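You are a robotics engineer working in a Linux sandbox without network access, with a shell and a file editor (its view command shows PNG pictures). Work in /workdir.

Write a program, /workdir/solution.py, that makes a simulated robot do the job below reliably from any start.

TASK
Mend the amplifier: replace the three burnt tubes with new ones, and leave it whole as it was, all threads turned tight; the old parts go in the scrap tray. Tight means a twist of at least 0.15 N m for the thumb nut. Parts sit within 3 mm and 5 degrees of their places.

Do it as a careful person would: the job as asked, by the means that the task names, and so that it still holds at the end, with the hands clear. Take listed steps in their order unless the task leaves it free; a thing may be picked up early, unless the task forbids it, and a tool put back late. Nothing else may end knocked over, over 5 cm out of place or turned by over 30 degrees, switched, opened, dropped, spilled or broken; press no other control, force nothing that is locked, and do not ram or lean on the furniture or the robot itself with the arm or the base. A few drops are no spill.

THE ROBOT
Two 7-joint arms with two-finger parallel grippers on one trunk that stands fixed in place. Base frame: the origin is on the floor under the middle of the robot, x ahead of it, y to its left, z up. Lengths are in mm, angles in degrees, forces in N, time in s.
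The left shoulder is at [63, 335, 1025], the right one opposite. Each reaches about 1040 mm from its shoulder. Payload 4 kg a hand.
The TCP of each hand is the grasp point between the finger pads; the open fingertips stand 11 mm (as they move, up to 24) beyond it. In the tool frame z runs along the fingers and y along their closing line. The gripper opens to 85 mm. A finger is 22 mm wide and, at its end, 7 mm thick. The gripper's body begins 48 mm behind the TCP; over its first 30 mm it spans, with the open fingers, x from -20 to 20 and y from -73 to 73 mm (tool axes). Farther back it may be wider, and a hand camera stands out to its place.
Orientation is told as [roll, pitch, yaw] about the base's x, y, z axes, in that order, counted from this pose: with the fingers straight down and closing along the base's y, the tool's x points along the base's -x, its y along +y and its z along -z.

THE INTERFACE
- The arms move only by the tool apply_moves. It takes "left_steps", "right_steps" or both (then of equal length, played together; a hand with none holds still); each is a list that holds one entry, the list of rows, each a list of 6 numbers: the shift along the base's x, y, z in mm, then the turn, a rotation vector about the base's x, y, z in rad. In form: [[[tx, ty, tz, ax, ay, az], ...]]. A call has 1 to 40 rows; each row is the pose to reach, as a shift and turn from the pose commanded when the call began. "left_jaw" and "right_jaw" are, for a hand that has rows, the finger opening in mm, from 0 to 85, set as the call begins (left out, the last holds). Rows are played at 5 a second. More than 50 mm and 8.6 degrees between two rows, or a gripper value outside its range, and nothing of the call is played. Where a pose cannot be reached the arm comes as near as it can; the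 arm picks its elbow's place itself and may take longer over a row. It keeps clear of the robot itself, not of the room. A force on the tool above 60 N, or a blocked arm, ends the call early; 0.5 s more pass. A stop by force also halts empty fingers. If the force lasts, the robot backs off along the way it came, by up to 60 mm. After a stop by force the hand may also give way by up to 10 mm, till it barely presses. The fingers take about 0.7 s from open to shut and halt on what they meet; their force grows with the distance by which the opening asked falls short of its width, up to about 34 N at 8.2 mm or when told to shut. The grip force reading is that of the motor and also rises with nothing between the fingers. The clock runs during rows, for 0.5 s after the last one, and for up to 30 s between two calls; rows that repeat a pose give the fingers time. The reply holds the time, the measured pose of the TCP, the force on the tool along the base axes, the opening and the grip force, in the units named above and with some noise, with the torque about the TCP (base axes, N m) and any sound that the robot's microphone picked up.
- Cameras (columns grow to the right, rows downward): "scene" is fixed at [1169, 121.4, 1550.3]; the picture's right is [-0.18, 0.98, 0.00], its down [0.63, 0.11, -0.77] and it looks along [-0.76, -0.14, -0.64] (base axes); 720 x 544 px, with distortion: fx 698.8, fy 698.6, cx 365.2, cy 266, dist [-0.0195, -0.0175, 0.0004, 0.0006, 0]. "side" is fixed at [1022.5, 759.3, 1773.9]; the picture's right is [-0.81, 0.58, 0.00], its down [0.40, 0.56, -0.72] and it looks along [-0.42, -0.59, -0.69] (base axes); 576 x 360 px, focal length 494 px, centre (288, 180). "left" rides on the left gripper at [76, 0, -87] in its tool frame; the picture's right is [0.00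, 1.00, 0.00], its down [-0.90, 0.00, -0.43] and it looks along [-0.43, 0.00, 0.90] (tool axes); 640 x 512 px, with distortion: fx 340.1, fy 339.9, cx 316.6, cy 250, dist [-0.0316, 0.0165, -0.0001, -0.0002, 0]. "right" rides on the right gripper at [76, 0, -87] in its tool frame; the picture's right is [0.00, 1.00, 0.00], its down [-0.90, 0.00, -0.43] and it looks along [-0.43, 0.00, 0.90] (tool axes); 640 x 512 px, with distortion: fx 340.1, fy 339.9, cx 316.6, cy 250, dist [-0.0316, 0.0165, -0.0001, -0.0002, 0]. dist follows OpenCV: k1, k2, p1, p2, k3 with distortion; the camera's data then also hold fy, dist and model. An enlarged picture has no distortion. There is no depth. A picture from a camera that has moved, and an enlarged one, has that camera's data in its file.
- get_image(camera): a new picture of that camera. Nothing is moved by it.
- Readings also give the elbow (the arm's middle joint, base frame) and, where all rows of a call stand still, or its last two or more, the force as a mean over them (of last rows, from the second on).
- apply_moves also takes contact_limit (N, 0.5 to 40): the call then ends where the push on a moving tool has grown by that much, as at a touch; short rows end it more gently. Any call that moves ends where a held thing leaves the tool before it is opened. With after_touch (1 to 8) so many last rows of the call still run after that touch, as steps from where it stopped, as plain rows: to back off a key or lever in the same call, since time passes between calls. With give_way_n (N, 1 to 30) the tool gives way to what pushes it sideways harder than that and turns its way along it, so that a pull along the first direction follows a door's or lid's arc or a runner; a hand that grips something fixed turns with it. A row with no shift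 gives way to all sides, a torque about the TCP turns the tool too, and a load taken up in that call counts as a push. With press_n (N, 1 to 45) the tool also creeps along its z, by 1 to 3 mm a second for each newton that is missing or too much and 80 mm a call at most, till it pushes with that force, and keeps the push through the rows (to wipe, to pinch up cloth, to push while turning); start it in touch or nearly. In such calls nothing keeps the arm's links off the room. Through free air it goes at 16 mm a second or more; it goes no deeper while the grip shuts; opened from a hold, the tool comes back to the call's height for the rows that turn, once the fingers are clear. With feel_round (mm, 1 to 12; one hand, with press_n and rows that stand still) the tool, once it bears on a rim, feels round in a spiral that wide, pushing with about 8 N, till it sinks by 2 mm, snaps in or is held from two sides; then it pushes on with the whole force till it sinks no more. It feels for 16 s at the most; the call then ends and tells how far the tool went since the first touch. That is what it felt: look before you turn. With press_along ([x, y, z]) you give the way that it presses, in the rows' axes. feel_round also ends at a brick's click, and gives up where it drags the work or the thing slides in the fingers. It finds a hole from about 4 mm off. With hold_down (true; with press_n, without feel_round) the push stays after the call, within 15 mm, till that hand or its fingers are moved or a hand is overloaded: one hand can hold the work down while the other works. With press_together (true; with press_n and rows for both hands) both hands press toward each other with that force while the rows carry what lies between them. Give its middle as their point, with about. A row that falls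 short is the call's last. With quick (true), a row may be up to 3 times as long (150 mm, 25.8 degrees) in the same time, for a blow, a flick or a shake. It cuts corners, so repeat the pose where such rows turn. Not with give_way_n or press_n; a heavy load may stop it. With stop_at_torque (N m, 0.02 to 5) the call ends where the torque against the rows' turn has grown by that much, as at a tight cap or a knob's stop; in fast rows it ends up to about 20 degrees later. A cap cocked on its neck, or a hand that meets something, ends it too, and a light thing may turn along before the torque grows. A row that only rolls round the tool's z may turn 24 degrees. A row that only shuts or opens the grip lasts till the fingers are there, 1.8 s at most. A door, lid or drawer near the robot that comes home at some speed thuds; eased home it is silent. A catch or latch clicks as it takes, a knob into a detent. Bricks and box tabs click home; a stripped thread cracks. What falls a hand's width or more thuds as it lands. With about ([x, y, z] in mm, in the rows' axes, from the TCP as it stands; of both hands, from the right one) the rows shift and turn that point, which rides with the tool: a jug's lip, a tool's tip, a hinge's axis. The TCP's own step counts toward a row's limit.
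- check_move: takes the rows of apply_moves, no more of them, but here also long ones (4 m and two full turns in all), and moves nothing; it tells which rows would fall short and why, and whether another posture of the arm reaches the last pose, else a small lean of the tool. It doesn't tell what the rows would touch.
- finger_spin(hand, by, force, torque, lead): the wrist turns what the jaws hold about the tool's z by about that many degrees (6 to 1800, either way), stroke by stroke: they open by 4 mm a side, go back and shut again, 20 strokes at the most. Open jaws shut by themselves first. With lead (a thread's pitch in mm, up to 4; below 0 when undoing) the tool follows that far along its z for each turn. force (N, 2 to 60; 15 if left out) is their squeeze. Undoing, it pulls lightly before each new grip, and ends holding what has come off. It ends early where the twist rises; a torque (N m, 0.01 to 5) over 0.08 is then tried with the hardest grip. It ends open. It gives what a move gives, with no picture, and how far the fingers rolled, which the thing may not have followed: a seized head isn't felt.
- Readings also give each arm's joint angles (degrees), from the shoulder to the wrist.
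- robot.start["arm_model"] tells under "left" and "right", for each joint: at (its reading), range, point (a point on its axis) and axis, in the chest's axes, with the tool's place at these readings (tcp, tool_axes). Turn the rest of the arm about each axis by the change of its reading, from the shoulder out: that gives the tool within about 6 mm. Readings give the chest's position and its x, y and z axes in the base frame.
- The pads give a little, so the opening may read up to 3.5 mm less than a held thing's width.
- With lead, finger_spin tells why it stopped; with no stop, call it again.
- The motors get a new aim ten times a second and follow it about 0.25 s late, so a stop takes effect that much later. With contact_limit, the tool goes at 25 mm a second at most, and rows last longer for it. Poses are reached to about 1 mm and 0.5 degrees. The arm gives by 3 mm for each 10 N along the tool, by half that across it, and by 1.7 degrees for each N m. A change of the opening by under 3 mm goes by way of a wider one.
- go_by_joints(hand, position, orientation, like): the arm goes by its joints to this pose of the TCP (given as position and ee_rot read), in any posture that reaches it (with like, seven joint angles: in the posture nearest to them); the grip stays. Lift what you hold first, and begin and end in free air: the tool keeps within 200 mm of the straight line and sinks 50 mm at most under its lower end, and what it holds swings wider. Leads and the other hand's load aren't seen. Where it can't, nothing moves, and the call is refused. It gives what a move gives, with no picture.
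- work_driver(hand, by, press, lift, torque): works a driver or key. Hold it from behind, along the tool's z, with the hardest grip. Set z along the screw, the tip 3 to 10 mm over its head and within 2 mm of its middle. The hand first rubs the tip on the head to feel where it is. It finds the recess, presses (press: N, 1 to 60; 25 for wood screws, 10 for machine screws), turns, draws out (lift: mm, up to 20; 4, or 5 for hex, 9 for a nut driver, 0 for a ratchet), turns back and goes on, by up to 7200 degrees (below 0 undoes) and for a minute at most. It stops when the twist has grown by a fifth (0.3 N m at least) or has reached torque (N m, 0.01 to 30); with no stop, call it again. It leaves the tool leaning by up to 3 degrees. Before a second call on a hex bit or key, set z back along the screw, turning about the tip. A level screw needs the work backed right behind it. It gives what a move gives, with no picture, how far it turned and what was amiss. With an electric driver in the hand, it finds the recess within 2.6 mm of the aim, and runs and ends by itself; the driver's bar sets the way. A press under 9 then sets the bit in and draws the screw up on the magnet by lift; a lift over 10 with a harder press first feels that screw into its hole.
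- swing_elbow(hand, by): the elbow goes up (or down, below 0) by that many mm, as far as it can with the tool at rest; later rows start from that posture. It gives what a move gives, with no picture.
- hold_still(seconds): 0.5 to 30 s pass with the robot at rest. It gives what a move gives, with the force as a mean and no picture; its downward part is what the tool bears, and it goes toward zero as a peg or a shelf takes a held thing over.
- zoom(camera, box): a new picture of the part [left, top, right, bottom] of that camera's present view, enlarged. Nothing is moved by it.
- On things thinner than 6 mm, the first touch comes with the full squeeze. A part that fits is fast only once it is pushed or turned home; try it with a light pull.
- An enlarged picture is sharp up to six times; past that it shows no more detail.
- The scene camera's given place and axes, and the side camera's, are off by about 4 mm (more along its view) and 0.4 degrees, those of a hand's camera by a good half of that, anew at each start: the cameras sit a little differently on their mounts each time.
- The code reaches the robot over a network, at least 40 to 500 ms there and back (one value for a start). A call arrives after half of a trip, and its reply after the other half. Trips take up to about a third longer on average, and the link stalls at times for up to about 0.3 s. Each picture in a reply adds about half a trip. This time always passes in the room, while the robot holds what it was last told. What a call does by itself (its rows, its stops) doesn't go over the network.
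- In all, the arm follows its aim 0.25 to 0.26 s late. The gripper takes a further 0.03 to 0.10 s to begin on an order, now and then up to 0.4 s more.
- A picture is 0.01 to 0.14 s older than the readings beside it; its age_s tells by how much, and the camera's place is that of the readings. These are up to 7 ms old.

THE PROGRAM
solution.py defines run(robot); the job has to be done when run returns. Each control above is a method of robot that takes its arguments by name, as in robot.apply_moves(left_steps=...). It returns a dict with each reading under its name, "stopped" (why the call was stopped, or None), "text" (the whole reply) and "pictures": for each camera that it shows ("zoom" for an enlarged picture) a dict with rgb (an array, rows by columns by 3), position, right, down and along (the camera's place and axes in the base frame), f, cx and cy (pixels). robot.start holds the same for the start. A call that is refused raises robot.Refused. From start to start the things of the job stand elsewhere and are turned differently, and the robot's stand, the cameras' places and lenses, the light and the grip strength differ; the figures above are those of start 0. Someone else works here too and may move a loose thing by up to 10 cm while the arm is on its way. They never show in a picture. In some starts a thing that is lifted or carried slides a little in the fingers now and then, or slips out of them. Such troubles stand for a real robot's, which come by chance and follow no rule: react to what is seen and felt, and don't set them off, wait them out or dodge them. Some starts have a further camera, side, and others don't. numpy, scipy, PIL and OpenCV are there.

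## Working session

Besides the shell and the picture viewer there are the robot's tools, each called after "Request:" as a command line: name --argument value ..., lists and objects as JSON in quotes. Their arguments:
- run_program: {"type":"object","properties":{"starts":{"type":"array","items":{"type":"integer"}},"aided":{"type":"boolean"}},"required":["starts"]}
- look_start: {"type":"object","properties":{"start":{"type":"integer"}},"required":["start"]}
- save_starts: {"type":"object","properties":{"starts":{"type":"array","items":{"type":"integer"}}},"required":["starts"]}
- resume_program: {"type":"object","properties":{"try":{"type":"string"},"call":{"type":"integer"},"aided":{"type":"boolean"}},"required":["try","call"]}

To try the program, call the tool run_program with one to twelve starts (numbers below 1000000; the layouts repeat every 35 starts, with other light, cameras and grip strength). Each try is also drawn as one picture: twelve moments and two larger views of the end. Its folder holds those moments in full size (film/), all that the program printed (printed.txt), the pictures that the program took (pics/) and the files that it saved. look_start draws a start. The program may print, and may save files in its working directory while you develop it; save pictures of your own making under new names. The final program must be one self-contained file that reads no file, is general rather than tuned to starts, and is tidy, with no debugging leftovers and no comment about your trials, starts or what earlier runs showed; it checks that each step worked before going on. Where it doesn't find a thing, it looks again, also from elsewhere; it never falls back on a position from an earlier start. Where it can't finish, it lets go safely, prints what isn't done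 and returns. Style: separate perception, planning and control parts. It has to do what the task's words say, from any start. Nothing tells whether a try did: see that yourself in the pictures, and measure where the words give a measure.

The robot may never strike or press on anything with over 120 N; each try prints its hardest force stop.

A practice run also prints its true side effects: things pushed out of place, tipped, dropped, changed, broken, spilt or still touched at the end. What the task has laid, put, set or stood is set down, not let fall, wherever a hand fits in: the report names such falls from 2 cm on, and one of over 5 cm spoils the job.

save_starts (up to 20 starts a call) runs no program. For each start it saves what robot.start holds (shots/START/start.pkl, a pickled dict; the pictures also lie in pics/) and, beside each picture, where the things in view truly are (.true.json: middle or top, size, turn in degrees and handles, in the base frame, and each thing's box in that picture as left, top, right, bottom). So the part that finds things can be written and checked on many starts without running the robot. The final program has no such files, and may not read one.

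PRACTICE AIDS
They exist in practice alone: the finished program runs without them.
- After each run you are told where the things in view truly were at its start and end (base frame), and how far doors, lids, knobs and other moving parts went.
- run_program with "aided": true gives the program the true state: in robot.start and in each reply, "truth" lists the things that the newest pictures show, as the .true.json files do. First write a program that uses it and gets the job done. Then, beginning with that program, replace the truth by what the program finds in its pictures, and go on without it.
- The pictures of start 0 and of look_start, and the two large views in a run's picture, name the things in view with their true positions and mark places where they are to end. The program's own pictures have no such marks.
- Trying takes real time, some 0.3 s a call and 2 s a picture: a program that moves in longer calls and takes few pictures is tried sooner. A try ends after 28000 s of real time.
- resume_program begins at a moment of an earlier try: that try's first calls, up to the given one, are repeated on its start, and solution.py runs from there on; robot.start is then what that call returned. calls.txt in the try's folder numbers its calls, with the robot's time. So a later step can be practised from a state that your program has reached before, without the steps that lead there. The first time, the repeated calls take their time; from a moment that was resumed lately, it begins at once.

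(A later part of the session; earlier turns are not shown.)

Request:
run_program --starts '[3,4,5,7,9,60]' --aided true

```text
start 3: the program ran to its end; ended at 1064 s after 450 calls; force stops 0; side effects: none; picture: runs/022_start3/film.png
truly, at the start (base frame, mm): headphone amplifier middle [580.0, -150.0, 880.0], turned -91.0 degrees; tube guard middle [556.0, -150.0, 938.0], turned -91.0 degrees; tube middle [512.0, 139.0, 839.0], turned -40.0 degrees; tube middle [681.0, 248.0, 837.0], turned -120.0 degrees; tube middle [563.0, 248.0, 826.0], turned -36.0 degrees; tube middle [554.0, -232.0, 879.0], turned -91.0 degrees; thumb nut middle [556.0, -150.0, 951.0], turned -91.0 degrees; burnt tube middle [558.0, -68.0, 892.0], turned -91.0 degrees; burnt tube middle [557.0, -114.0, 890.0], turned -91.0 degrees; burnt tube middle [555.0, -190.0, 879.0], turned -91.0 degrees; tamp scrap top [596.0, -427.0, 804.0], turned -93.0 degrees
truly, at the end (base frame, mm): headphone amplifier middle [580.0, -150.0, 880.0], turned -91.0 degrees; tube guard middle [555.0, -149.0, 938.0], turned -91.0 degrees; tube middle [558.0, -68.0, 892.0], turned 168.0 degrees; tube middle [557.0, -114.0, 890.0], turned 118.0 degrees; tube middle [555.0, -190.0, 879.0], turned -125.0 degrees; tube middle [554.0, -232.0, 879.0], turned -91.0 degrees; thumb nut middle [617.0, -135.0, 858.0], turned 166.0 degrees; burnt tube middle [576.0, -476.0, 820.0], turned -94.0 degrees; burnt tube middle [653.0, -445.0, 819.0], turned 175.0 degrees; burnt tube middle [591.0, -395.0, 815.0], turned -85.0 degrees; tamp scrap top [597.0, -426.0, 804.0], turned -93.0 degrees; scrap tray middle [597.0, -426.0, 815.0], turned -93.0 degrees; sponge middle [770.0, 530.0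, 816.0], turned 180.0 degrees; memory stick middle [742.0, -395.0, 807.0], turned -88.0 degrees
truly, parts that move: test rig test button slides from 0 (shut) to 3 (open) mm: -0 at the start, -0 to -0 on the way, -0 at the end; test rig power switch turns from 0 (shut) to 24 (open) degrees: -0 at the start, -0 to -0 on the way, -0 at the end; test rig stop button slides from 0 (shut) to 3 (open) mm: -0 at the start, -0 to -0 on the way, -0 at the end; battery tester test button slides from 0 (shut) to 3 (open) mm: -0 at the start, -0 to -0 on the way, -0 at the end; tester cradle contact spring slides from 0 (shut) to 2 (open) mm: -0 at the start, -0 to -0 on the way, -0 at the end
Not done:
screw the thumb nut tight: no way was found to take hold of the thumb nut

start 4: the program ran to its end; ended at 1330 s after 464 calls; force stops 0; side effects: none; picture: runs/022_start4/film.png
truly, at the start (base frame, mm): headphone amplifier middle [588.0, -86.0, 880.0], turned -85.0 degrees; tube guard middle [564.0, -88.0, 938.0], turned -85.0 degrees; tube middle [578.0, 308.0, 839.0], turned 52.0 degrees; tube middle [511.0, 177.0, 837.0], turned 150.0 degrees; tube middle [741.0, 108.0, 826.0], turned 178.0 degrees; tube middle [571.0, -170.0, 879.0], turned -85.0 degrees; thumb nut middle [564.0, -88.0, 951.0], turned -85.0 degrees; burnt tube middle [556.0, -7.0, 892.0], turned -85.0 degrees; burnt tube middle [560.0, -53.0, 890.0], turned -85.0 degrees; burnt tube middle [567.0, -128.0, 879.0], turned -85.0 degrees; tamp scrap top [568.0, -362.0, 804.0], turned -81.0 degrees; tube holder middle [615.0, 183.0, 813.0], turned -91.0 degrees; scrap tray middle [568.0, -362.0, 815.0], turned -81.0 degrees; rechargeable battery middle [752.0, 41.0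, 811.0], turned -110.0 degrees
truly, at the end (base frame, mm): headphone amplifier middle [587.0, -86.0, 880.0], turned -85.0 degrees; tube guard middle [564.0, -89.0, 938.0], turned -85.0 degrees; tube middle [556.0, -7.0, 892.0], turned -94.0 degrees; tube middle [560.0, -53.0, 890.0], turned 170.0 degrees; tube middle [567.0, -128.0, 879.0], turned -73.0 degrees; tube middle [571.0, -170.0, 879.0], turned -85.0 degrees; thumb nut middle [621.0, -43.0, 858.0], turned 147.0 degrees; burnt tube middle [542.0, -318.0, 820.0], turned 103.0 degrees; burnt tube middle [596.0, -371.0, 819.0], turned 7.0 degrees; burnt tube middle [550.0, -395.0, 815.0], turned -171.0 degrees; tamp scrap top [569.0, -362.0, 804.0], turned -81.0 degrees; scrap tray middle [569.0, -362.0, 815.0], turned -81.0 degrees; sponge middle [770.0, 580.0, 816.0], turned -180.0 degrees
truly, parts that move: test rig power switch turns from 0 (shut) to 24 (open) degrees: -0 at the start, -0 to -0 on the way, -0 at the end; test rig test button slides from 0 (shut) to 3 (open) mm: -0 at the start, -0 to -0 on the way, -0 at the end; test rig stop button slides from 0 (shut) to 3 (open) mm: -0 at the start, -0 to -0 on the way, -0 at the end; battery tester test button slides from 0 (shut) to 3 (open) mm: -0 at the start, -0 to -0 on the way, -0 at the end; tester cradle contact spring slides from 0 (shut) to 2 (open) mm: -0 at the start, -0 to -0 on the way, -0 at the end
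Not done:
screw the thumb nut tight: no way was found to take hold of the thumb nut

start 5: the program ran to its end; ended at 979 s after 409 calls; force stops 0; side effects: tamp rectifier burnt was dropped, not set down; picture: runs/022_start5/film.png
truly, at the start (base frame, mm): headphone amplifier middle [643.0, -88.0, 880.0], turned -85.0 degrees; tube guard middle [620.0, -90.0, 938.0], turned -85.0 degrees; tube middle [623.0, 123.0, 853.0], turned 118.0 degrees; tube middle [714.0, 297.0, 837.0], turned -65.0 degrees; tube middle [784.0, -72.0, 826.0], turned -123.0 degrees; tube middle [627.0, -172.0, 879.0], turned -85.0 degrees; thumb nut middle [620.0, -90.0, 951.0], turned -85.0 degrees; burnt tube middle [612.0, -9.0, 892.0], turned -85.0 degrees; burnt tube middle [616.0, -55.0, 890.0], turned -85.0 degrees; burnt tube middle [623.0, -130.0, 879.0], turned -85.0 degrees; tamp scrap top [666.0, -366.0, 804.0], turned -102.0 degrees; tube holder middle [634.0, 162.0, 813.0], turned -78.0 degrees
truly, at the end (base frame, mm): headphone amplifier middle [643.0, -88.0, 880.0], turned -85.0 degrees; tube guard middle [619.0, -90.0, 938.0], turned -85.0 degrees; tube middle [623.0, 123.0, 853.0], turned 118.0 degrees; tube middle [616.0, -55.0, 890.0], turned -46.0 degrees; tube middle [623.0, -130.0, 879.0], turned -87.0 degrees; tube middle [627.0, -172.0, 879.0], turned -85.0 degrees; thumb nut middle [689.0, -84.0, 858.0], turned -175.0 degrees; burnt tube middle [662.0, -78.0, 866.0], turned -172.0 degrees; burnt tube middle [631.0, -415.0, 819.0], turned 82.0 degrees; burnt tube middle [646.0, -316.0, 815.0], turned 79.0 degrees; tamp scrap top [666.0, -366.0, 804.0], turned -102.0 degrees; scrap tray middle [666.0, -366.0, 815.0],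 turned -102.0 degrees
truly, parts that move: battery tester test button slides from 0 (shut) to 3 (open) mm: -0 at the start, -0 to -0 on the way, -0 at the end; tester cradle contact spring slides from 0 (shut) to 2 (open) mm: -0 at the start, -0 to -0 on the way, -0 at the end
Not done:
scrap the burnt rectifier tube: no way was found to take hold of the burnt rectifier tube
screw the thumb nut tight: no way was found to take hold of the thumb nut

start 7: the program ran to its end; ended at 1602 s after 638 calls; force stops 0; side effects: none; picture: runs/022_start7/film.png
truly, at the start (base frame, mm): headphone amplifier middle [620.0, -103.0, 880.0], turned -83.0 degrees; tube guard middle [597.0, -106.0, 938.0], turned -83.0 degrees; tube middle [701.0, 288.0, 839.0], turned -135.0 degrees; tube middle [747.0, 38.0, 837.0], turned -97.0 degrees; tube middle [589.0, 67.0, 826.0], turned 21.0 degrees; tube middle [607.0, -187.0, 879.0], turned -83.0 degrees; thumb nut middle [597.0, -106.0, 951.0], turned -83.0 degrees; burnt tube middle [586.0, -24.0, 892.0], turned -83.0 degrees; burnt tube middle [592.0, -70.0, 890.0], turned -83.0 degrees; burnt tube middle [602.0, -145.0, 879.0], turned -83.0 degrees; tamp scrap top [612.0, -358.0, 804.0], turned -81.0 degrees; tube holder middle [657.0, 157.0, 813.0], turned -90.0 degrees
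truly, at the end (base frame, mm): headphone amplifier middle [620.0, -103.0, 880.0], turned -83.0 degrees; tube guard middle [597.0, -106.0, 938.0], turned -83.0 degrees; tube middle [586.0, -24.0, 892.0], turned -112.0 degrees; tube middle [592.0, -70.0, 890.0], turned 149.0 degrees; tube middle [602.0, -145.0, 879.0], turned 154.0 degrees; tube middle [607.0, -187.0, 879.0], turned -83.0 degrees; thumb nut middle [660.0, -57.0, 858.0], turned -172.0 degrees; burnt tube middle [571.0, -348.0, 819.0], turned 8.0 degrees; burnt tube middle [620.0, -318.0, 819.0], turned 97.0 degrees; burnt tube middle [592.0, -410.0, 815.0], turned -79.0 degrees; tamp scrap top [612.0, -358.0, 804.0], turned -81.0 degrees; scrap tray middle [612.0, -358.0, 815.0], turned -81.0 degrees
truly, parts that move: test rig test button slides from 0 (shut) to 3 (open) mm: -0 at the start, -0 to -0 on the way, -0 at the end; battery tester test button slides from 0 (shut) to 3 (open) mm: -0 at the start, -0 to -0 on the way, -0 at the end; tester cradle contact spring slides from 0 (shut) to 2 (open) mm: -0 at the start, -0 to -0 on the way, -0 at the end; test rig power switch turns from 0 (shut) to 24 (open) degrees: -0 at the start, -0 to -0 on the way, -0 at the end; test rig stop button slides from 0 (shut) to 3 (open) mm: -0 at the start, -0 to -0 on the way, -0 at the end
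Not done:
screw the thumb nut tight: no way was found to take hold of the thumb nut

start 9: the program ran to its end; ended at 1292 s after 518 calls; force stops 0; side effects: none; picture: runs/022_start9/film.png
truly, at the start (base frame, mm): headphone amplifier middle [648.0, -86.0, 880.0], turned -95.0 degrees; tube guard middle [624.0, -83.0, 938.0], turned -95.0 degrees; tube middle [552.0, 116.0, 839.0], turned 54.0 degrees; tube middle [686.0, 126.0, 851.0], turned 73.0 degrees; tube middle [587.0, 113.0, 811.0], turned -25.0 degrees; tube middle [617.0, -165.0, 879.0], turned -95.0 degrees; thumb nut middle [624.0, -83.0, 951.0], turned -95.0 degrees; burnt tube middle [631.0, -2.0, 892.0], turned -95.0 degrees; burnt tube middle [627.0, -48.0, 890.0], turned -95.0 degrees; burnt tube middle [620.0, -123.0, 879.0], turned -95.0 degrees; tamp scrap top [614.0, -354.0, 804.0], turned -78.0 degrees; tube holder middle [649.0, 162.0, 813.0], turned -76.0 degrees; scrap tray middle [614.0, -354.0, 815.0], turned -78.0 degrees
truly, at the end (base frame, mm): headphone amplifier middle [648.0, -85.0, 880.0], turned -95.0 degrees; tube guard middle [624.0, -84.0, 938.0], turned -95.0 degrees; tube middle [631.0, -2.0, 892.0], turned -123.0 degrees; tube middle [627.0, -48.0, 890.0], turned 68.0 degrees; tube middle [620.0, -123.0, 879.0], turned 142.0 degrees; tube middle [617.0, -165.0, 879.0], turned -95.0 degrees; thumb nut middle [624.0, -83.0, 951.0], turned -108.0 degrees; burnt tube middle [667.0, -336.0, 820.0], turned 11.0 degrees; burnt tube middle [556.0, -354.0, 818.0], turned 14.0 degrees; burnt tube middle [621.0, -401.0, 815.0], turned 102.0 degrees; tamp scrap top [615.0, -354.0, 804.0], turned -78.0 degrees; scrap tray middle [615.0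, -354.0, 815.0], turned -78.0 degrees
truly, parts that move: test rig power switch turns from 0 (shut) to 24 (open) degrees: -0 at the start, -0 to -0 on the way, -0 at the end; battery tester test button slides from 0 (shut) to 3 (open) mm: -0 at the start, -0 to -0 on the way, -0 at the end; tester cradle contact spring slides from 0 (shut) to 2 (open) mm: -0 at the start, -0 to -0 on the way, -0 at the end
The amplifier is mended.

start 60: the program ran to its end; ended at 1308 s after 470 calls; force stops 0; side effects: none; picture: runs/022_start60/film.png
truly, at the start (base frame, mm): headphone amplifier middle [558.0, -17.0, 880.0], turned -87.0 degrees; tube guard middle [534.0, -18.0, 938.0], turned -87.0 degrees; tube middle [523.0, 282.0, 839.0], turned 154.0 degrees; tube middle [580.0, 155.0, 837.0], turned -5.0 degrees; tube middle [694.0, 291.0, 826.0], turned 14.0 degrees; tube middle [538.0, -100.0, 879.0], turned -87.0 degrees; thumb nut middle [534.0, -18.0, 951.0], turned -87.0 degrees; burnt tube middle [530.0, 63.0, 892.0], turned -87.0 degrees; burnt tube middle [532.0, 17.0, 890.0], turned -87.0 degrees; burnt tube middle [536.0, -58.0, 879.0], turned -87.0 degrees; tamp scrap top [558.0, -291.0, 804.0], turned -92.0 degrees; scrap tray middle [558.0, -291.0, 815.0], turned -92.0 degrees
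truly, at the end (base frame, mm): headphone amplifier middle [558.0, -17.0, 880.0], turned -87.0 degrees; tube guard middle [533.0, -19.0, 938.0], turned -87.0 degrees; tube middle [530.0, 63.0, 892.0], turned -159.0 degrees; tube middle [532.0, 17.0, 890.0], turned -42.0 degrees; tube middle [536.0, -58.0, 879.0], turned 32.0 degrees; tube middle [538.0, -100.0, 879.0], turned -87.0 degrees; thumb nut middle [534.0, -18.0, 951.0], turned 65.0 degrees; burnt tube middle [501.0, -310.0, 820.0], turned -179.0 degrees; burnt tube middle [588.0, -269.0, 819.0], turned 0.0 degrees; burnt tube middle [530.0, -245.0, 815.0], turned 88.0 degrees; tamp scrap top [558.0, -291.0, 804.0], turned -92.0 degrees; scrap tray middle [558.0, -291.0, 815.0], turned -92.0 degrees; tube holder middle [641.0, 296.0, 813.0], turned -75.0 degrees; sponge middle [770.0, 680.0, 816.0], turned 180.0 degrees
truly, parts that move: test rig test button slides from 0 (shut) to 3 (open) mm: -0 at the start, -0 to -0 on the way, -0 at the end; test rig stop button slides from 0 (shut) to 3 (open) mm: -0 at the start, -0 to -0 on the way, -0 at the end; test rig power switch turns from 0 (shut) to 24 (open) degrees: -0 at the start, -0 to -0 on the way, -0 at the end; battery tester test button slides from 0 (shut) to 3 (open) mm: -0 at the start, -0 to -0 on the way, -0 at the end; tester cradle contact spring slides from 0 (shut) to 2 (open) mm: -0 at the start, -0 to -0 on the way, -0 at the end
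The amplifier is mended.
```

```bash
cd /workdir; for s in 3 4 5 7 9; do echo "== $s"; awk '/INJECT/{n=9} n>0{print; n--}' runs/022_start$s/log.txt | grep -v "TROUBLE Astray.*faulty\|thud\|STEP" | sed 's/thumb nut/nut/g; s/  */ /g' | cut -c1-170; done
```

```text
== 3
1008 INJECT drop nut [ 612.6 -151.2 982.3] [ 57.8 -0.1 182.1]
1030 find#89 7s nut <nut [ 617. -135.3 858. ] tilt1 b0.0 s0.56 ERR[-0. -0.3 -0. ] tilt0>
1030 plan 2s nut 1 None
1030 plan 3s nut 28 None
1030 plan 2s nut 32 None
1030 plan 2s nut 32 None
1030 TROUBLE Trouble no way was found to take hold of the nut ['put_on_nut', 'start_nut', 'carry', 'fetch', 'next_leg']
== 4
425 INJECT drop nut [621.9 -82.9 967.3] [ 58.4 -0.6 167.2]
452 find#32 6s nut <nut [621.5 -81.4 859.3] tilt0 b0.0 s0.52 ERR[-0.5 0.6 1.3] tilt0>
452 plan 2s nut 14 arm-1 lean8 c2.0+1.9 jaw33 tilt8
464 confirm#32 <nut [622.2 -81.5 859.2] tilt0 b0.0 s0.55 ERR[0.2 0.5 1.2] tilt0> moved [ 0.7 -0.1 -0.1]
473 at nut right [624.9 -81.6 879.8] [ 21. 56. -4. 48. -0. 83. -23.]
481 confirm#33 <amplifier [587.7 -85.4 880.1] tilt0 b5.2 s0.34 ERR[0.2 0.6 0.1] tilt0> moved [ 1.1 0.1 -0. ]
481 inhand#34 <nut [623.4 -82.3 888. ] tilt0 b-174.8 s0.48 ERR[1.4 0.7 2. ] tilt1> foot [ 1. -0.2 0.8] ang0.1 prior ERR[0.6 0.5 2.9] tilt1
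1264 INJECT drop nut [613.7 -82.3 982.4] [ 51.4 1.3 182. ]
1293 find#93 6s nut <nut [620.8 -42.1 859.5] tilt179 b54.5 s0.52 ERR[-0.2 0.9 1.5] tilt180>
1293 plan 3s nut 1 None
1293 plan 3s nut 28 None
1293 plan 3s nut 32 None
1293 plan 2s nut 32 None
1293 TROUBLE Trouble no way was found to take hold of the nut ['put_on_nut', 'start_nut', 'carry', 'fetch', 'next_leg']
== 5
394 INJECT drop nut [687.2 -83.5 964.2] [ 67.7 -0.2 163.7]
410 find#32 6s nut <nut [687.5 -83. 858.2] tilt1 b-0.0 s0.65 ERR[0.5 1. 0.2] tilt0>
410 plan 1s nut 14 arm-1 lean0 c0.0+3.6 jaw33 tilt1
422 confirm#32 <nut [686.9 -83. 858.2] tilt1 b-0.0 s0.59 ERR[-0.1 1. 0.2] tilt0> moved [-0.6 -0. 0. ]
429 at nut right [687.3 -82.7 877.5] [ 22. 60. 0. 40. 0. 81. -22.]
435 confirm#33 <amplifier [643.6 -87.6 880.5] tilt0 b5.3 s0.38 ERR[1.1 0.4 0.5] tilt0> moved [ 0.9 -0.2 -0. ]
435 inhand#34 <nut [687.1 -82. 889.6] tilt0 b-174.8 s0.51 ERR[0.1 1. 0.6] tilt0> foot [0.6 0.1 0.4] ang0.0 prior ERR[-0.4 1. 1. ] tilt0
641 INJECT drop burnt rectifier tube [619.2 -26.7 981.7] [ 5. 62.8 181.1]
669 find#56 13s burnt rectifier tube <burnt rectifier tube [662.6 -77.8 866.3] tilt90 b-81.6 s0.42 ERR[0.6 0.2 0.3] tilt92> <burnt rectifier tube [616.7 -55.5 889.7] tilt
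669 plan 5s burnt rectifier tube 48 None
669 plan 4s burnt rectifier tube 28 None
669 plan 4s burnt rectifier tube 28 None
669 plan 5s burnt rectifier tube 28 None
669 TROUBLE Trouble no way was found to take hold of the burnt rectifier tube ['scrap', 'set_down', 'carry', 'fetch', 'next_leg']
737 INJECT drop new power tube [714.1 298.6 934.5] [129.2 378. 134. ]
764 find#63 1s new power tube <new power tube [713.2 298.5 837.6] tilt0 b0.0 s0.56 ERR[0.2 0.5 0.6] tilt0>
764 plan 0s new power tube 1 arm1 lean12 c0.0+0.0 jaw45 tilt12
771 confirm#63 <new power tube [712.8 298.5 837.6] tilt0 b0.0 s0.64 ERR[-0.2 0.5 0.6] tilt0> moved [-0.4 -0.1 0. ]
778 at new power tube left [711.5 299.8 871. ] [ 15. 58. 47. 57. -51. 80. -80.]
787 confirm#64 <amplifier [642.5 -87.1 880.6] tilt0 b5.3 s0.63 ERR[0. 0.9 0.6] tilt0> moved [-0.3 0.4 0. ]
787 inhand#65 <new power tube [616.2 -53.8 921.4] tilt0 b-84.7 s0.49 ERR[ 0.2 0.2 -0.6] tilt0> foot [0.1 0.3 0. ] ang0.1 prior ERR[-0. 0.1 -0.6] tilt0
== 7
456 INJECT drop burnt preamp tube [ 614.1 -202.9 986.8] [ 4.7 -99.3 185.3]
474 find#40 9s burnt preamp tube <burnt preamp tube [ 633.5 -189.5 908.9] tilt92 b-89.3 s0.18 ERR[-202.5 13.5 87.9] tilt91> <burnt preamp tube [ 633.3 -145.1 909.7] tilt9
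501 find#43 14s burnt preamp tube <burnt preamp tube [572.4 -82. 936.2] tilt0 b-0.0 s0.30 ERR[-263.6 121. 115.2] tilt91> <burnt preamp tube [ 771.7 -249. 816.6] tilt106 b
534 find#46 12s burnt preamp tube <burnt preamp tube [ 548.3 -148.4 815.3] tilt76 b7.0 s0.22 ERR[-287.7 54.6 -5.7] tilt91> <burnt preamp tube [497.5 -29.4 815.8] tilt77 b
568 find#49 17s burnt preamp tube <burnt preamp tube [ 818.5 -304.6 812.2] tilt92 b-87.8 s0.35 ERR[ -17.5 -101.6 -8.8] tilt91> <burnt preamp tube [ 835.7 -202.4 817.6] ti
608 find#52 17s burnt preamp tube <burnt preamp tube [ 790.5 -150.1 816.3] tilt92 b-88.9 s0.36 ERR[-45.5 52.9 -4.7] tilt91> <burnt preamp tube [ 789. -207.5 817.7] tilt76
648 find#55 15s burnt preamp tube <burnt preamp tube [ 649.2 -186.2 921.2] tilt91 b89.6 s0.21 ERR[-186.8 16.8 100.2] tilt91> <burnt preamp tube [ 687.2 -232.4 862.8] tilt
1160 INJECT drop new preamp tube [595.6 40.5 993.3] [ 17.2 144.6 192. ]
1179 find#105 10s new preamp tube <new preamp tube [594.6 41.8 827.6] tilt0 b0.0 s0.30 ERR[0.6 0.8 1.6] tilt0> <new preamp tube [519.9 20.8 816.6] tilt103 b-0.4 s0.28 ERR
1210 find#108 15s new preamp tube <new preamp tube [485.9 182.2 816.4] tilt100 b-179.9 s0.28 ERR[-108.1 141.2 -9.6] tilt0> <new preamp tube [663.7 38.1 936.1] tilt0 b0.0 
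1245 find#111 10s new preamp tube <new preamp tube [417.9 138.8 813.2] tilt90 b-80.8 s0.16 ERR[-176.1 97.8 -12.8] tilt0> <new preamp tube [493.5 243.4 815.1] tilt69 b-179
1280 find#114 19s new preamp tube <new preamp tube [481.5 164.4 816.3] tilt107 b-179.7 s0.21 ERR[-112.5 123.4 -9.7] tilt0> <new preamp tube [627. 150.1 826.3] tilt86 b-0.
1311 find#117 15s new preamp tube <new preamp tube [594.5 41.5 827.5] tilt0 b0.0 s0.38 ERR[0.5 0.5 1.5] tilt0> <new preamp tube [ 794.6 -153.6 814.4] tilt77 b0.0 s0.27 ER
1345 find#120 2s new preamp tube <new preamp tube [594.7 41.8 827.5] tilt0 b-0.0 s0.49 ERR[0.7 0.8 1.5] tilt0>
1491 INJECT drop nut [664.8 -99.4 984. ] [ 69.1 -2.6 182.5]
1508 find#134 4s nut <nut [659.6 -56.8 859. ] tilt176 b-134.9 s0.37 ERR[-0.4 0.2 1. ] tilt180>
1529 find#137 19s nut <nut [659.9 -56.6 860.2] tilt178 b6.7 s0.45 ERR[-0.1 0.4 2.2] tilt180> <nut [ 776.2 -153.7 804.8] tilt58 b-0.2 s0.37 ERR[116.2 -96.7 -53.2] tilt180>
1567 find#140 6s nut <nut [660. -56.3 859.4] tilt179 b52.4 s0.52 ERR[0. 0.7 1.4] tilt180>
1567 plan 2s nut 1 None
1567 plan 2s nut 28 None
1567 plan 2s nut 32 None
== 9
391 INJECT drop nut [560.7 -5.9 937.6] [-70.8 72. 136.6]
408 find#32 6s nut <nut [561.8 -6. 806.8] tilt1 b-0.0 s0.41 ERR[ 0.8 0. -0.2] tilt0>
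408 plan 2s nut 14 arm-1 lean16 c4.0+1.8 jaw42 tilt16
421 confirm#32 <nut [562. -6.2 806.8] tilt1 b-0.0 s0.44 ERR[ 1. -0.2 -0.2] tilt0> moved [ 0.2 -0.2 0. ]
429 at nut right [556.5 -4.7 828.3] [ 26. 47. -23. 84. 40. 49. 98.]
435 inhand#33 <nut [544.6 15.4 888.6] tilt0 b0.1 s0.41 ERR[ 1.6 -0.6 0.6] tilt1> foot [0.4 0. 0.1] ang0.1 prior ERR[ 2. -0.6 0.8] tilt1
435 over nut right [538.8 16.2 829.4] tilt16 c2.1 jaw42 op22.8 [ 24. 40. -30. 82. 38. 55. 113.]
825 INJECT drop new rectifier tube [552.8 116.8 934.2] [-89.2 193.3 133.2]
847 find#74 1s new rectifier tube <new rectifier tube [552.8 116.7 840.2] tilt0 b-0.0 s0.50 ERR[ 0.8 -0.3 1.2] tilt0>
847 plan 1s new rectifier tube 1 arm1 lean12 c0.0+0.0 jaw47 tilt12
852 confirm#74 <new rectifier tube [552.6 116.4 840.2] tilt0 b-0.0 s0.60 ERR[ 0.6 -0.6 1.2] tilt0> moved [-0.3 -0.3 0.1]
858 at new rectifier tube left [554.6 118. 875.8] [ 39. 50. 42. 74. -38. 80. -24.]
870 confirm#75 <amplifier [647.8 -85.9 881.1] tilt0 b-4.9 s0.54 ERR[0.3 0. 1.1] tilt0> moved [-0.1 -0.4 0. ]
870 inhand#76 <new rectifier tube [632.9 0.3 925.2] tilt1 b39.9 s0.44 ERR[ 0.9 -0.7 1.2] tilt1> foot [-0.5 0.4 -0.2] ang0.1 prior ERR[ 0.8 -1.2 0.9] tilt1
```

```bash
cd /workdir && ls && wc -l src/* dev/* && cat build.sh && ls runs | tail -20
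```

```text
__pycache__
build.sh
dev
m.png
m2.png
mont.py
pics
runs
shots
solution.py
src
start0
summ.py
   116 src/00_head.py
   301 src/10_shapes.py
   276 src/20_view.py
   122 src/22_search.py
   229 src/24_find.py
   107 src/40_kin.py
   317 src/42_plan.py
   223 src/50_hand.py
   249 src/52_look.py
   352 src/54_job.py
     5 dev/a1.py
    42 dev/a2.py
    31 dev/a3.py
    24 dev/a4.py
   102 dev/aid.py
    30 dev/amp_items.pkl
    57 dev/base.py
    42 dev/c1.py
    40 dev/c2.py
    34 dev/c3.py
    44 dev/c4.py
    90 dev/c5.py
    37 dev/c6.py
    17 dev/c7.py
    16 dev/cal.pkl
    16 dev/cal.py
    23 dev/e1.py
    23 dev/e2.py
    10 dev/e3.py
    37 dev/e4.py
    20 dev/e5.py
     9 dev/ed.py
    32 dev/faults.py
    19 dev/h1.py
    10 dev/h2.py
    11 dev/k1.py
    89 dev/lab.py
    15 dev/m1.py
    11 dev/m2.py
    14 dev/m3.py
    12 dev/n1.py
    14 dev/n2.py
    18 dev/n3.py
    15 dev/n4.py
    13 dev/n5.py
    15 dev/n6.py
    52 dev/plantest.py
    14 dev/r1.py
     5 dev/r2.py
    13 dev/r3.py
     5 dev/r4.py
    19 dev/s1.py
    18 dev/s2.py
    20 dev/s3.py
    12 dev/t1.py
     6 dev/t2.py
    77 dev/trace.py
    39 dev/util.py
     8 dev/v1.py
     8 dev/v2.py
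     8 dev/v3.py
    13 dev/y1.py
    19 dev/y2.py
    24 dev/y3.py
  3689 total
#!/bin/sh
cd /workdir
case "$1" in
dev) cat src/*.py dev/trace.py > solution.py;;
fault) cat src/*.py dev/trace.py dev/faults.py > solution.py;;
*) cat src/*.py > solution.py;;
esac
python -c "import solution" && wc -l solution.py
020_start39
020_start42
020_start47
020_start49
020_start51
020_start56
020_start57
020_start58
020_start59
020_start60
021_start0
021_start1
021_start2
021_start3
022_start3
022_start4
022_start5
022_start60
022_start7
022_start9
```

```bash
cd /workdir && cat src/54_job*
```

```text
class Handler:
    """Picks things up, carries them and sets them down."""

    def __init__(self, crew, planner, lookout):
        self.crew, self.planner, self.lookout, self.scene = crew, planner, lookout, planner.scene

    def free_arms(self):
        """The arms that hold nothing, each with the cost of using it."""
        return {hand.arm: 1.0 * (hand in self.crew.parked) for hand in self.crew.hands if not hand.load}

    def plan(self, shape, goals, holds=None):
        """A hand, a hold and a stance to take a thing to one of the goals; None where there is no way."""
        plan = self.planner.transfer(self.free_arms(), self.lookout.make_sure(shape), holds or holds_of(shape), goals)
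        return plan and (next(hand for hand in self.crew.hands if hand.arm is plan[0]), *plan[1:])

    def approach(self, hand, shape, stance):
        """Bring the open fingers round a thing, after a last look at it from above."""
        thing = self.scene[shape]
        self.crew.travel(hand, self.planner.hover(hand.arm, stance.tool, thing, False), [stance.tool], stance.jaw)
        in_socket = shape.kind and self.scene.is_on(thing, AMPLIFIER) and thing.tilt < 3
        self.lookout.recheck(hand, AMPLIFIER if in_socket else shape)
        tool = self.scene[shape].pose @ thing.pose.inverse() @ stance.tool
        hover = hand.pose
        if hand.feel(hand.arm.within_reach(tool.raised(40)), tool.raised(20), tool) and hand.pose.gap(tool)[0] > 2.5:
            hand.glide(hover, speed=60.0)
            raise Astray(thing)
        hand.settle(tool)

    def grasp(self, hand, shape, hold, stance):
        self.approach(hand, shape, stance)
        hand.stay(jaw=0)
        if not -3.5 < hand.opening - width_of(shape, hold.grip) < 2.0:
            hand.stay(jaw=stance.jaw)
            hand.rise(70)
            raise Astray(self.scene[shape])
        self.lift(hand, shape, hold.grip)

    def lift(self, hand, shape, grip):
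        hand.load = Thing(shape, grip)
        self.scene.drop(shape)
        if hand.feel(hand.pose.raised(20), hand.arm.within_reach(hand.pose.raised(32)), speed=20.0, limit=25.0):
            self.release(hand, hand.opening + 10)
            raise Trouble(f"the {shape.name} does not come free")

    def next_leg(self, shape, goals):
        """The goals themselves, or else the first stopovers on the way to them, with a plan to take a thing there."""
        for _ in range(4):
            plan = self.plan(shape, goals)
            if plan:
                return goals, plan
            goals = self.planner.stopovers(self.free_arms(), self.scene[shape], goals)
        raise Trouble(f"no way was found to take hold of the {shape.name}")

    def fetch(self, shape, goals):
        """Take a thing in a hold that suits the goals, setting it down on the way as often as that takes."""
        for _ in range(6):
            places, (hand, hold, stance) = self.next_leg(shape, goals)
            self.grasp(hand, shape, hold, stance)
            if places is goals:
                return
            self.set_down(shape, places)
            self.lookout.doubt(self.scene[shape])
        raise Trouble(f"the {shape.name} does not stay as it is set down")

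    def carry(self, shape, goals):
        """Have a thing in hand just above one of the goals. Gives the hand and its stance at that goal."""
        if not self.crew.holder_of(shape):
            self.fetch(shape, goals)
        hand = self.crew.holder_of(shape)
        for _ in range(3):
            planned = self.planner.best_stance(hand.arm, shape, hand.load.pose, goals)
            if not planned:
                break
            there = Thing(shape, planned.goal.world(self.scene))
            self.crew.travel(hand, self.planner.hover(hand.arm, planned.tool, there, True), [planned.tool])
            if planned.goal.base:
                self.lookout.recheck(hand, planned.goal.base)
            self.lookout.check_load(hand)
            stance = self.planner.stance(hand.arm, shape, hand.load.pose, planned.goal, 60.0)
            if stance and max(stance.tool.gap(planned.tool)) < 12:
                return hand, stance
        raise Trouble(f"the {shape.name} cannot be put in its place as it is held")

    def lower(self, hand, stance, start, end, limit, speed=10.0):
        """Come down on a stance from start mm above it till there is a touch. Gives the height that is left."""
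        if not hand.feel(hand.arm.within_reach(stance.tool.raised(max(start, 30))), stance.tool.raised(start)):
            hand.settle(stance.tool.raised(start))
            hand.feel(stance.tool.raised(end), speed=speed, limit=limit)
        return self.height(hand, stance)

    @staticmethod
    def height(hand, stance):
        return hand.pose.p[2] - stance.tool.p[2]

    def set_down(self, shape, goals, too_high=6.0):
        hand, stance = self.carry(shape, goals)
        if not -7.0 < self.lower(hand, stance, 12, -9, 3.0) < too_high:
            hand.rise(40)
            raise Trouble(f"the {shape.name} did not come down where it should")
        self.release(hand, stance.jaw, stance.goal.world(self.scene))

    def release(self, hand, jaw, pose=None):
        thing, hand.load = hand.carried(), None
        self.scene.put(Thing(thing.shape, pose or thing.pose))
        hand.stay(jaw=jaw)
        hand.rise(60)

    def put_aside(self, hand):
        """Get rid of a load safely; at worst it is lowered onto the bare bench just as it is held."""
        shape, spots = hand.load.shape, []
        for goals in self.planner.places_aside(shape, hand.carried().middle):
            spots += [goal.pose for goal in goals if not goal.base]
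            try:
                return self.set_down(shape, goals)
            except Astray:
                raise
            except Trouble:
                continue
        if spots:
            self.crew.travel(hand, hand.arm.within_reach(Pose(spots[0].at_height(self.scene.level + 170).p, TOOL_DOWN)))
        if not spots or not hand.feel(hand.pose.at_height(self.scene.level), limit=3.0):
            raise Trouble(f"there is no safe place for the {shape.name}")
        self.release(hand, hand.opening + 14)
        self.lookout.doubt(self.scene[shape])


class Repair:
    """The steps of the job. Each goes by what the scene holds, so it can be begun again after a mishap."""

    TRIES = 6
    NUT_THREAD, NUT_PITCH, TIGHT = 6.0, 1.0, 0.25
    UPRIGHT_HOLD = nut_holds()[0]

    def __init__(self, robot):
        self.scene = Scene(BENCH_LEVEL)
        self.planner = Planner(self.scene)
        self.crew = Crew(robot, self.planner)
        self.lookout = Lookout(self.crew, self.planner)
        self.handler = Handler(self.crew, self.planner, self.lookout)
        self.sockets = {RECTIFIER: RECTIFIER_SOCKET, POWER: POWER_SOCKET}
        self.undone = []

    def run(self):
        if self.attempt("find the amplifier", self.lookout.survey) and self.attempt("unscrew the thumb nut", self.take_off_nut):
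            self.persist(self.handler.set_down, NUT, self.planner.nut_rests())
            if self.attempt("take off the guard", self.take_off_guard):
                self.change_tubes()
            if self.attempt("put the guard back", self.put_on_guard):
                self.attempt("screw the thumb nut tight", self.put_on_nut)
        for hand in self.crew.hands:
            self.attempt(f"take the {hand.name} hand clear", self.crew.park, hand)
        print("\n".join(["Not done:"] + self.undone) if self.undone else "The amplifier is mended.")

    def attempt(self, what, step, *arguments):
        """Do a step that the job needs. Gives whether it worked, and notes it if not."""
        trouble = self.persist(step, *arguments)
        if trouble:
            self.undone.append(f"{what}: {trouble}")
        return not trouble

    def persist(self, step, *arguments):
        """Try a step till it works. If it does not, free the hands and give the last trouble."""
        last = None
        for count in range(self.TRIES):
            try:
                for base in (AMPLIFIER, TRAY):
                    if base in self.scene:
                        self.lookout.make_sure(base)
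                step(*arguments)
                return None
            except Astray as astray:
                self.lookout.doubt(astray.believed)
                last = astray
            except Missing as missing:
                last = missing
                break
            except Trouble as trouble:
                last = trouble
                if count % 2:
                    self.free_hands()
        self.free_hands()
        return last

    def free_hands(self):
        for hand in self.crew.hands:
            try:
                if hand.load:
                    self.handler.put_aside(hand)
            except Astray as astray:
                self.lookout.doubt(astray.believed)
            except Trouble as trouble:
                print(f"The {hand.name} hand could not let go: {trouble}")

    def sits_at(self, shape, place, within=2.5):
        """Whether a thing is believed to be at this place of the amplifier."""
        if self.crew.holder_of(shape):
            return False
        pose = self.scene[AMPLIFIER].pose.inverse() @ self.lookout.make_sure(shape).pose
        return np.linalg.norm(pose.p - place.p) < within and angle_between(pose.axis, place.axis) < 4

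    def check_seat(self, hand, shape, place):
        """Look whether a part that was let go sits where it belongs."""
        seen = self.lookout.measure(hand, shape)
        if seen.support < STILL_THERE:
            raise Astray(seen)
        self.scene.put(seen)
        if not self.sits_at(shape, place):
            raise Trouble(f"the {shape.name} does not sit in its place")
        self.scene.put(Thing(shape, self.scene[AMPLIFIER].pose @ place))

    # ---- The thumb nut

    def take_off_nut(self):
        if self.sits_at(NUT, NUT_SEAT, self.NUT_THREAD + 3):
            self.unscrew()

    def straddle_nut(self, goals):
        """Put the open fingers of a hand that can take the nut to a goal straight round it on its stud."""
        plan = self.handler.plan(NUT, goals, [self.UPRIGHT_HOLD])
        if not plan:
            raise Trouble("no hand reaches the thumb nut")
        self.handler.approach(plan[0], NUT, plan[2])
        return plan[0]

    def spin_nut(self, hand, way, **options):
        """A few turns; the fingers first go to a height at which they cannot miss the nut or rub on the guard."""
        lowest = (self.scene[AMPLIFIER].pose @ NUT_SEAT @ self.UPRIGHT_HOLD.grip.inverse()).p
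        z = np.clip(hand.pose.p[2], lowest[2], lowest[2] + self.NUT_THREAD + 1)
        hand.settle(Pose(self.scene[NUT].pose.at_height(z).p, turn_onto(hand.pose.axis, -UP) @ hand.pose.R))
        return hand.call("finger_spin", hand=hand.name, by=1800 * way, lead=self.NUT_PITCH * way, **options)["stopped"] or ""

    def unscrew(self):
        hand = self.straddle_nut(self.planner.nut_rests())
        for count in range(9):
            stopped = self.spin_nut(hand, -1, force=20 if count < 4 else 34)
            if stopped or count > 2:
                hand.stay(jaw=0)
                if hand.opening > width_of(NUT) - 3.5 and not hand.feel(hand.pose.raised(8), speed=8.0, limit=4.0):
                    return self.handler.lift(hand, NUT, self.UPRIGHT_HOLD.grip)
                hand.stay(jaw=width_of(NUT) + 12)
        hand.rise(60)
        raise Trouble("the thumb nut does not come off")

    def put_on_nut(self):
        if not self.sits_at(NUT, NUT_SEAT, self.NUT_THREAD + 3):
            self.start_nut()
        hand = self.straddle_nut([Goal(AMPLIFIER, NUT_SEAT)])
        tight = any("torque asked for" in self.spin_nut(hand, 1, force=20, torque=self.TIGHT) and self.resists(hand) for _ in range(8))
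        hand.stay(jaw=width_of(NUT) + 18)
        hand.rise(60)
        self.scene.put(Thing(NUT, self.scene[AMPLIFIER].pose @ NUT_SEAT))
        if not tight:
            raise Trouble("the thumb nut does not get tight")
        self.check_seat(hand, NUT, NUT_SEAT)

    def start_nut(self):
        """Sink the nut over the plain tip of the stud till it meets the thread."""
        for _ in range(3):
            hand, stance = self.handler.carry(NUT, [Goal(AMPLIFIER, NUT_SEAT)])
            if self.handler.lower(hand, stance, 24, 1, 3.0) > self.NUT_THREAD + 3.5:
                hand.feel_round(4, 6)
            if self.handler.height(hand, stance) < self.NUT_THREAD + 3.5:
                return self.handler.release(hand, stance.jaw, stance.goal.world(self.scene).raised(self.NUT_THREAD))
            hand.rise(30)
        raise Trouble("the thumb nut does not go onto its stud")

    def resists(self, hand):
        """Whether the nut stands up to more than the twist that counts as tight."""
        hand.stay(jaw=0)
        start = hand.pose
        turns = [Pose(start.p, yawed(-1.5 * count) @ start.R) for count in range(1, 21)]
        stopped = hand.play(start, turns, stop_at_torque=self.TIGHT + 0.03) or ""
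        hand.stay(jaw=width_of(NUT) + 12)
        return "torque grew" in stopped

    # ---- The guard

    def take_off_guard(self):
        self.handler.set_down(GUARD, GUARD_RESTS)

    def put_on_guard(self):
        if self.sits_at(GUARD, GUARD_SEAT):
            return
        for _ in range(3):
            hand, stance = self.handler.carry(GUARD, [Goal(AMPLIFIER, GUARD_SEAT)])
            self.handler.lower(hand, stance, 27, -4, 4.0, 15.0)
            for _ in range(3):
                if self.handler.height(hand, stance) > 3:
                    hand.feel_round(4, 8)
            if self.handler.height(hand, stance) < 4:
                self.handler.release(hand, stance.jaw, stance.goal.world(self.scene))
                return self.check_seat(hand, GUARD, GUARD_SEAT)
            hand.rise(30)
        raise Trouble("the guard does not go onto its posts")

    # ---- The tubes

    def change_tubes(self):
        if self.attempt("tell which preamp tube is burnt", self.lookout.tell_preamps_apart):
            self.sockets[PREAMP] = min(PREAMP_SOCKETS, key=lambda along: abs(along - self.scene[AMPLIFIER].pose.local(self.scene[PREAMP.burnt].middle)[1]))
        for kind in sorted(self.sockets, key=lambda kind: kind.length):
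            self.attempt(f"scrap the {kind.burnt.name}", self.scrap, kind.burnt)
        still_in = [rider.shape for rider in self.scene.riders(AMPLIFIER)]
        for kind in sorted((kind for kind in self.sockets if kind.burnt not in still_in), key=self.hardship):
            self.attempt(f"put in the {kind.new.name}", self.put_in, kind)

    def hardship(self, kind):
        """Standing tubes go first: they may hide or hem in the others."""
        return (self.scene[kind.new].tilt > 5) - self.scene[kind.new].support if kind.new in self.scene else 2.0

    def scrap(self, shape):
        self.lookout.make_sure(TRAY)
        if self.crew.holder_of(shape) or not self.scene.is_on(self.lookout.make_sure(shape), TRAY):
            self.handler.set_down(shape, self.planner.tray_goals(shape), too_high=35.0)
            pins = self.scene[shape].pose
            self.scene.put(Thing(shape, Pose(pins.p, yawed(bearing(pins.axis)) @ spin([0, 1, 0], 90))))
            self.lookout.review_tray(shape)

    def put_in(self, kind):
        shape, place = kind.new, seat(self.sockets[kind])
        if self.sits_at(shape, place):
            return
        for _ in range(3):
            hand, stance = self.handler.carry(shape, [Goal(AMPLIFIER, place)])
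            if self.plug_in(hand, stance):
                self.handler.release(hand, stance.jaw, stance.goal.world(self.scene))
                return self.check_seat(hand, shape, place)
            hand.rise(30, speed=25.0)
        raise Trouble(f"the {shape.name} does not go into its socket")

    def plug_in(self, hand, stance):
        """Push the held tube home. Gives whether it then stands up to a light pull."""
        if self.handler.lower(hand, stance, 14, -2, 4.0, 8.0) > 4:
            hand.feel_round(5, 12)
        push_home = functools.partial(hand.feel, hand.pose.raised(-10), speed=7.0, limit=12.0)
        push_home()
        if self.handler.height(hand, stance) > 4:
            return False
        home = hand.pose
        for _ in range(5):
            hand.play(home, [home.raised(0.8)] * 2)
            if hand.force()[2] < -2.0 or hand.pose.p[2] > home.p[2] + 1.5:
                break
        holds = hand.pose.p[2] < home.p[2] + 1.5
        push_home()
        return holds


def run(robot):
    Repair(robot).run()
```

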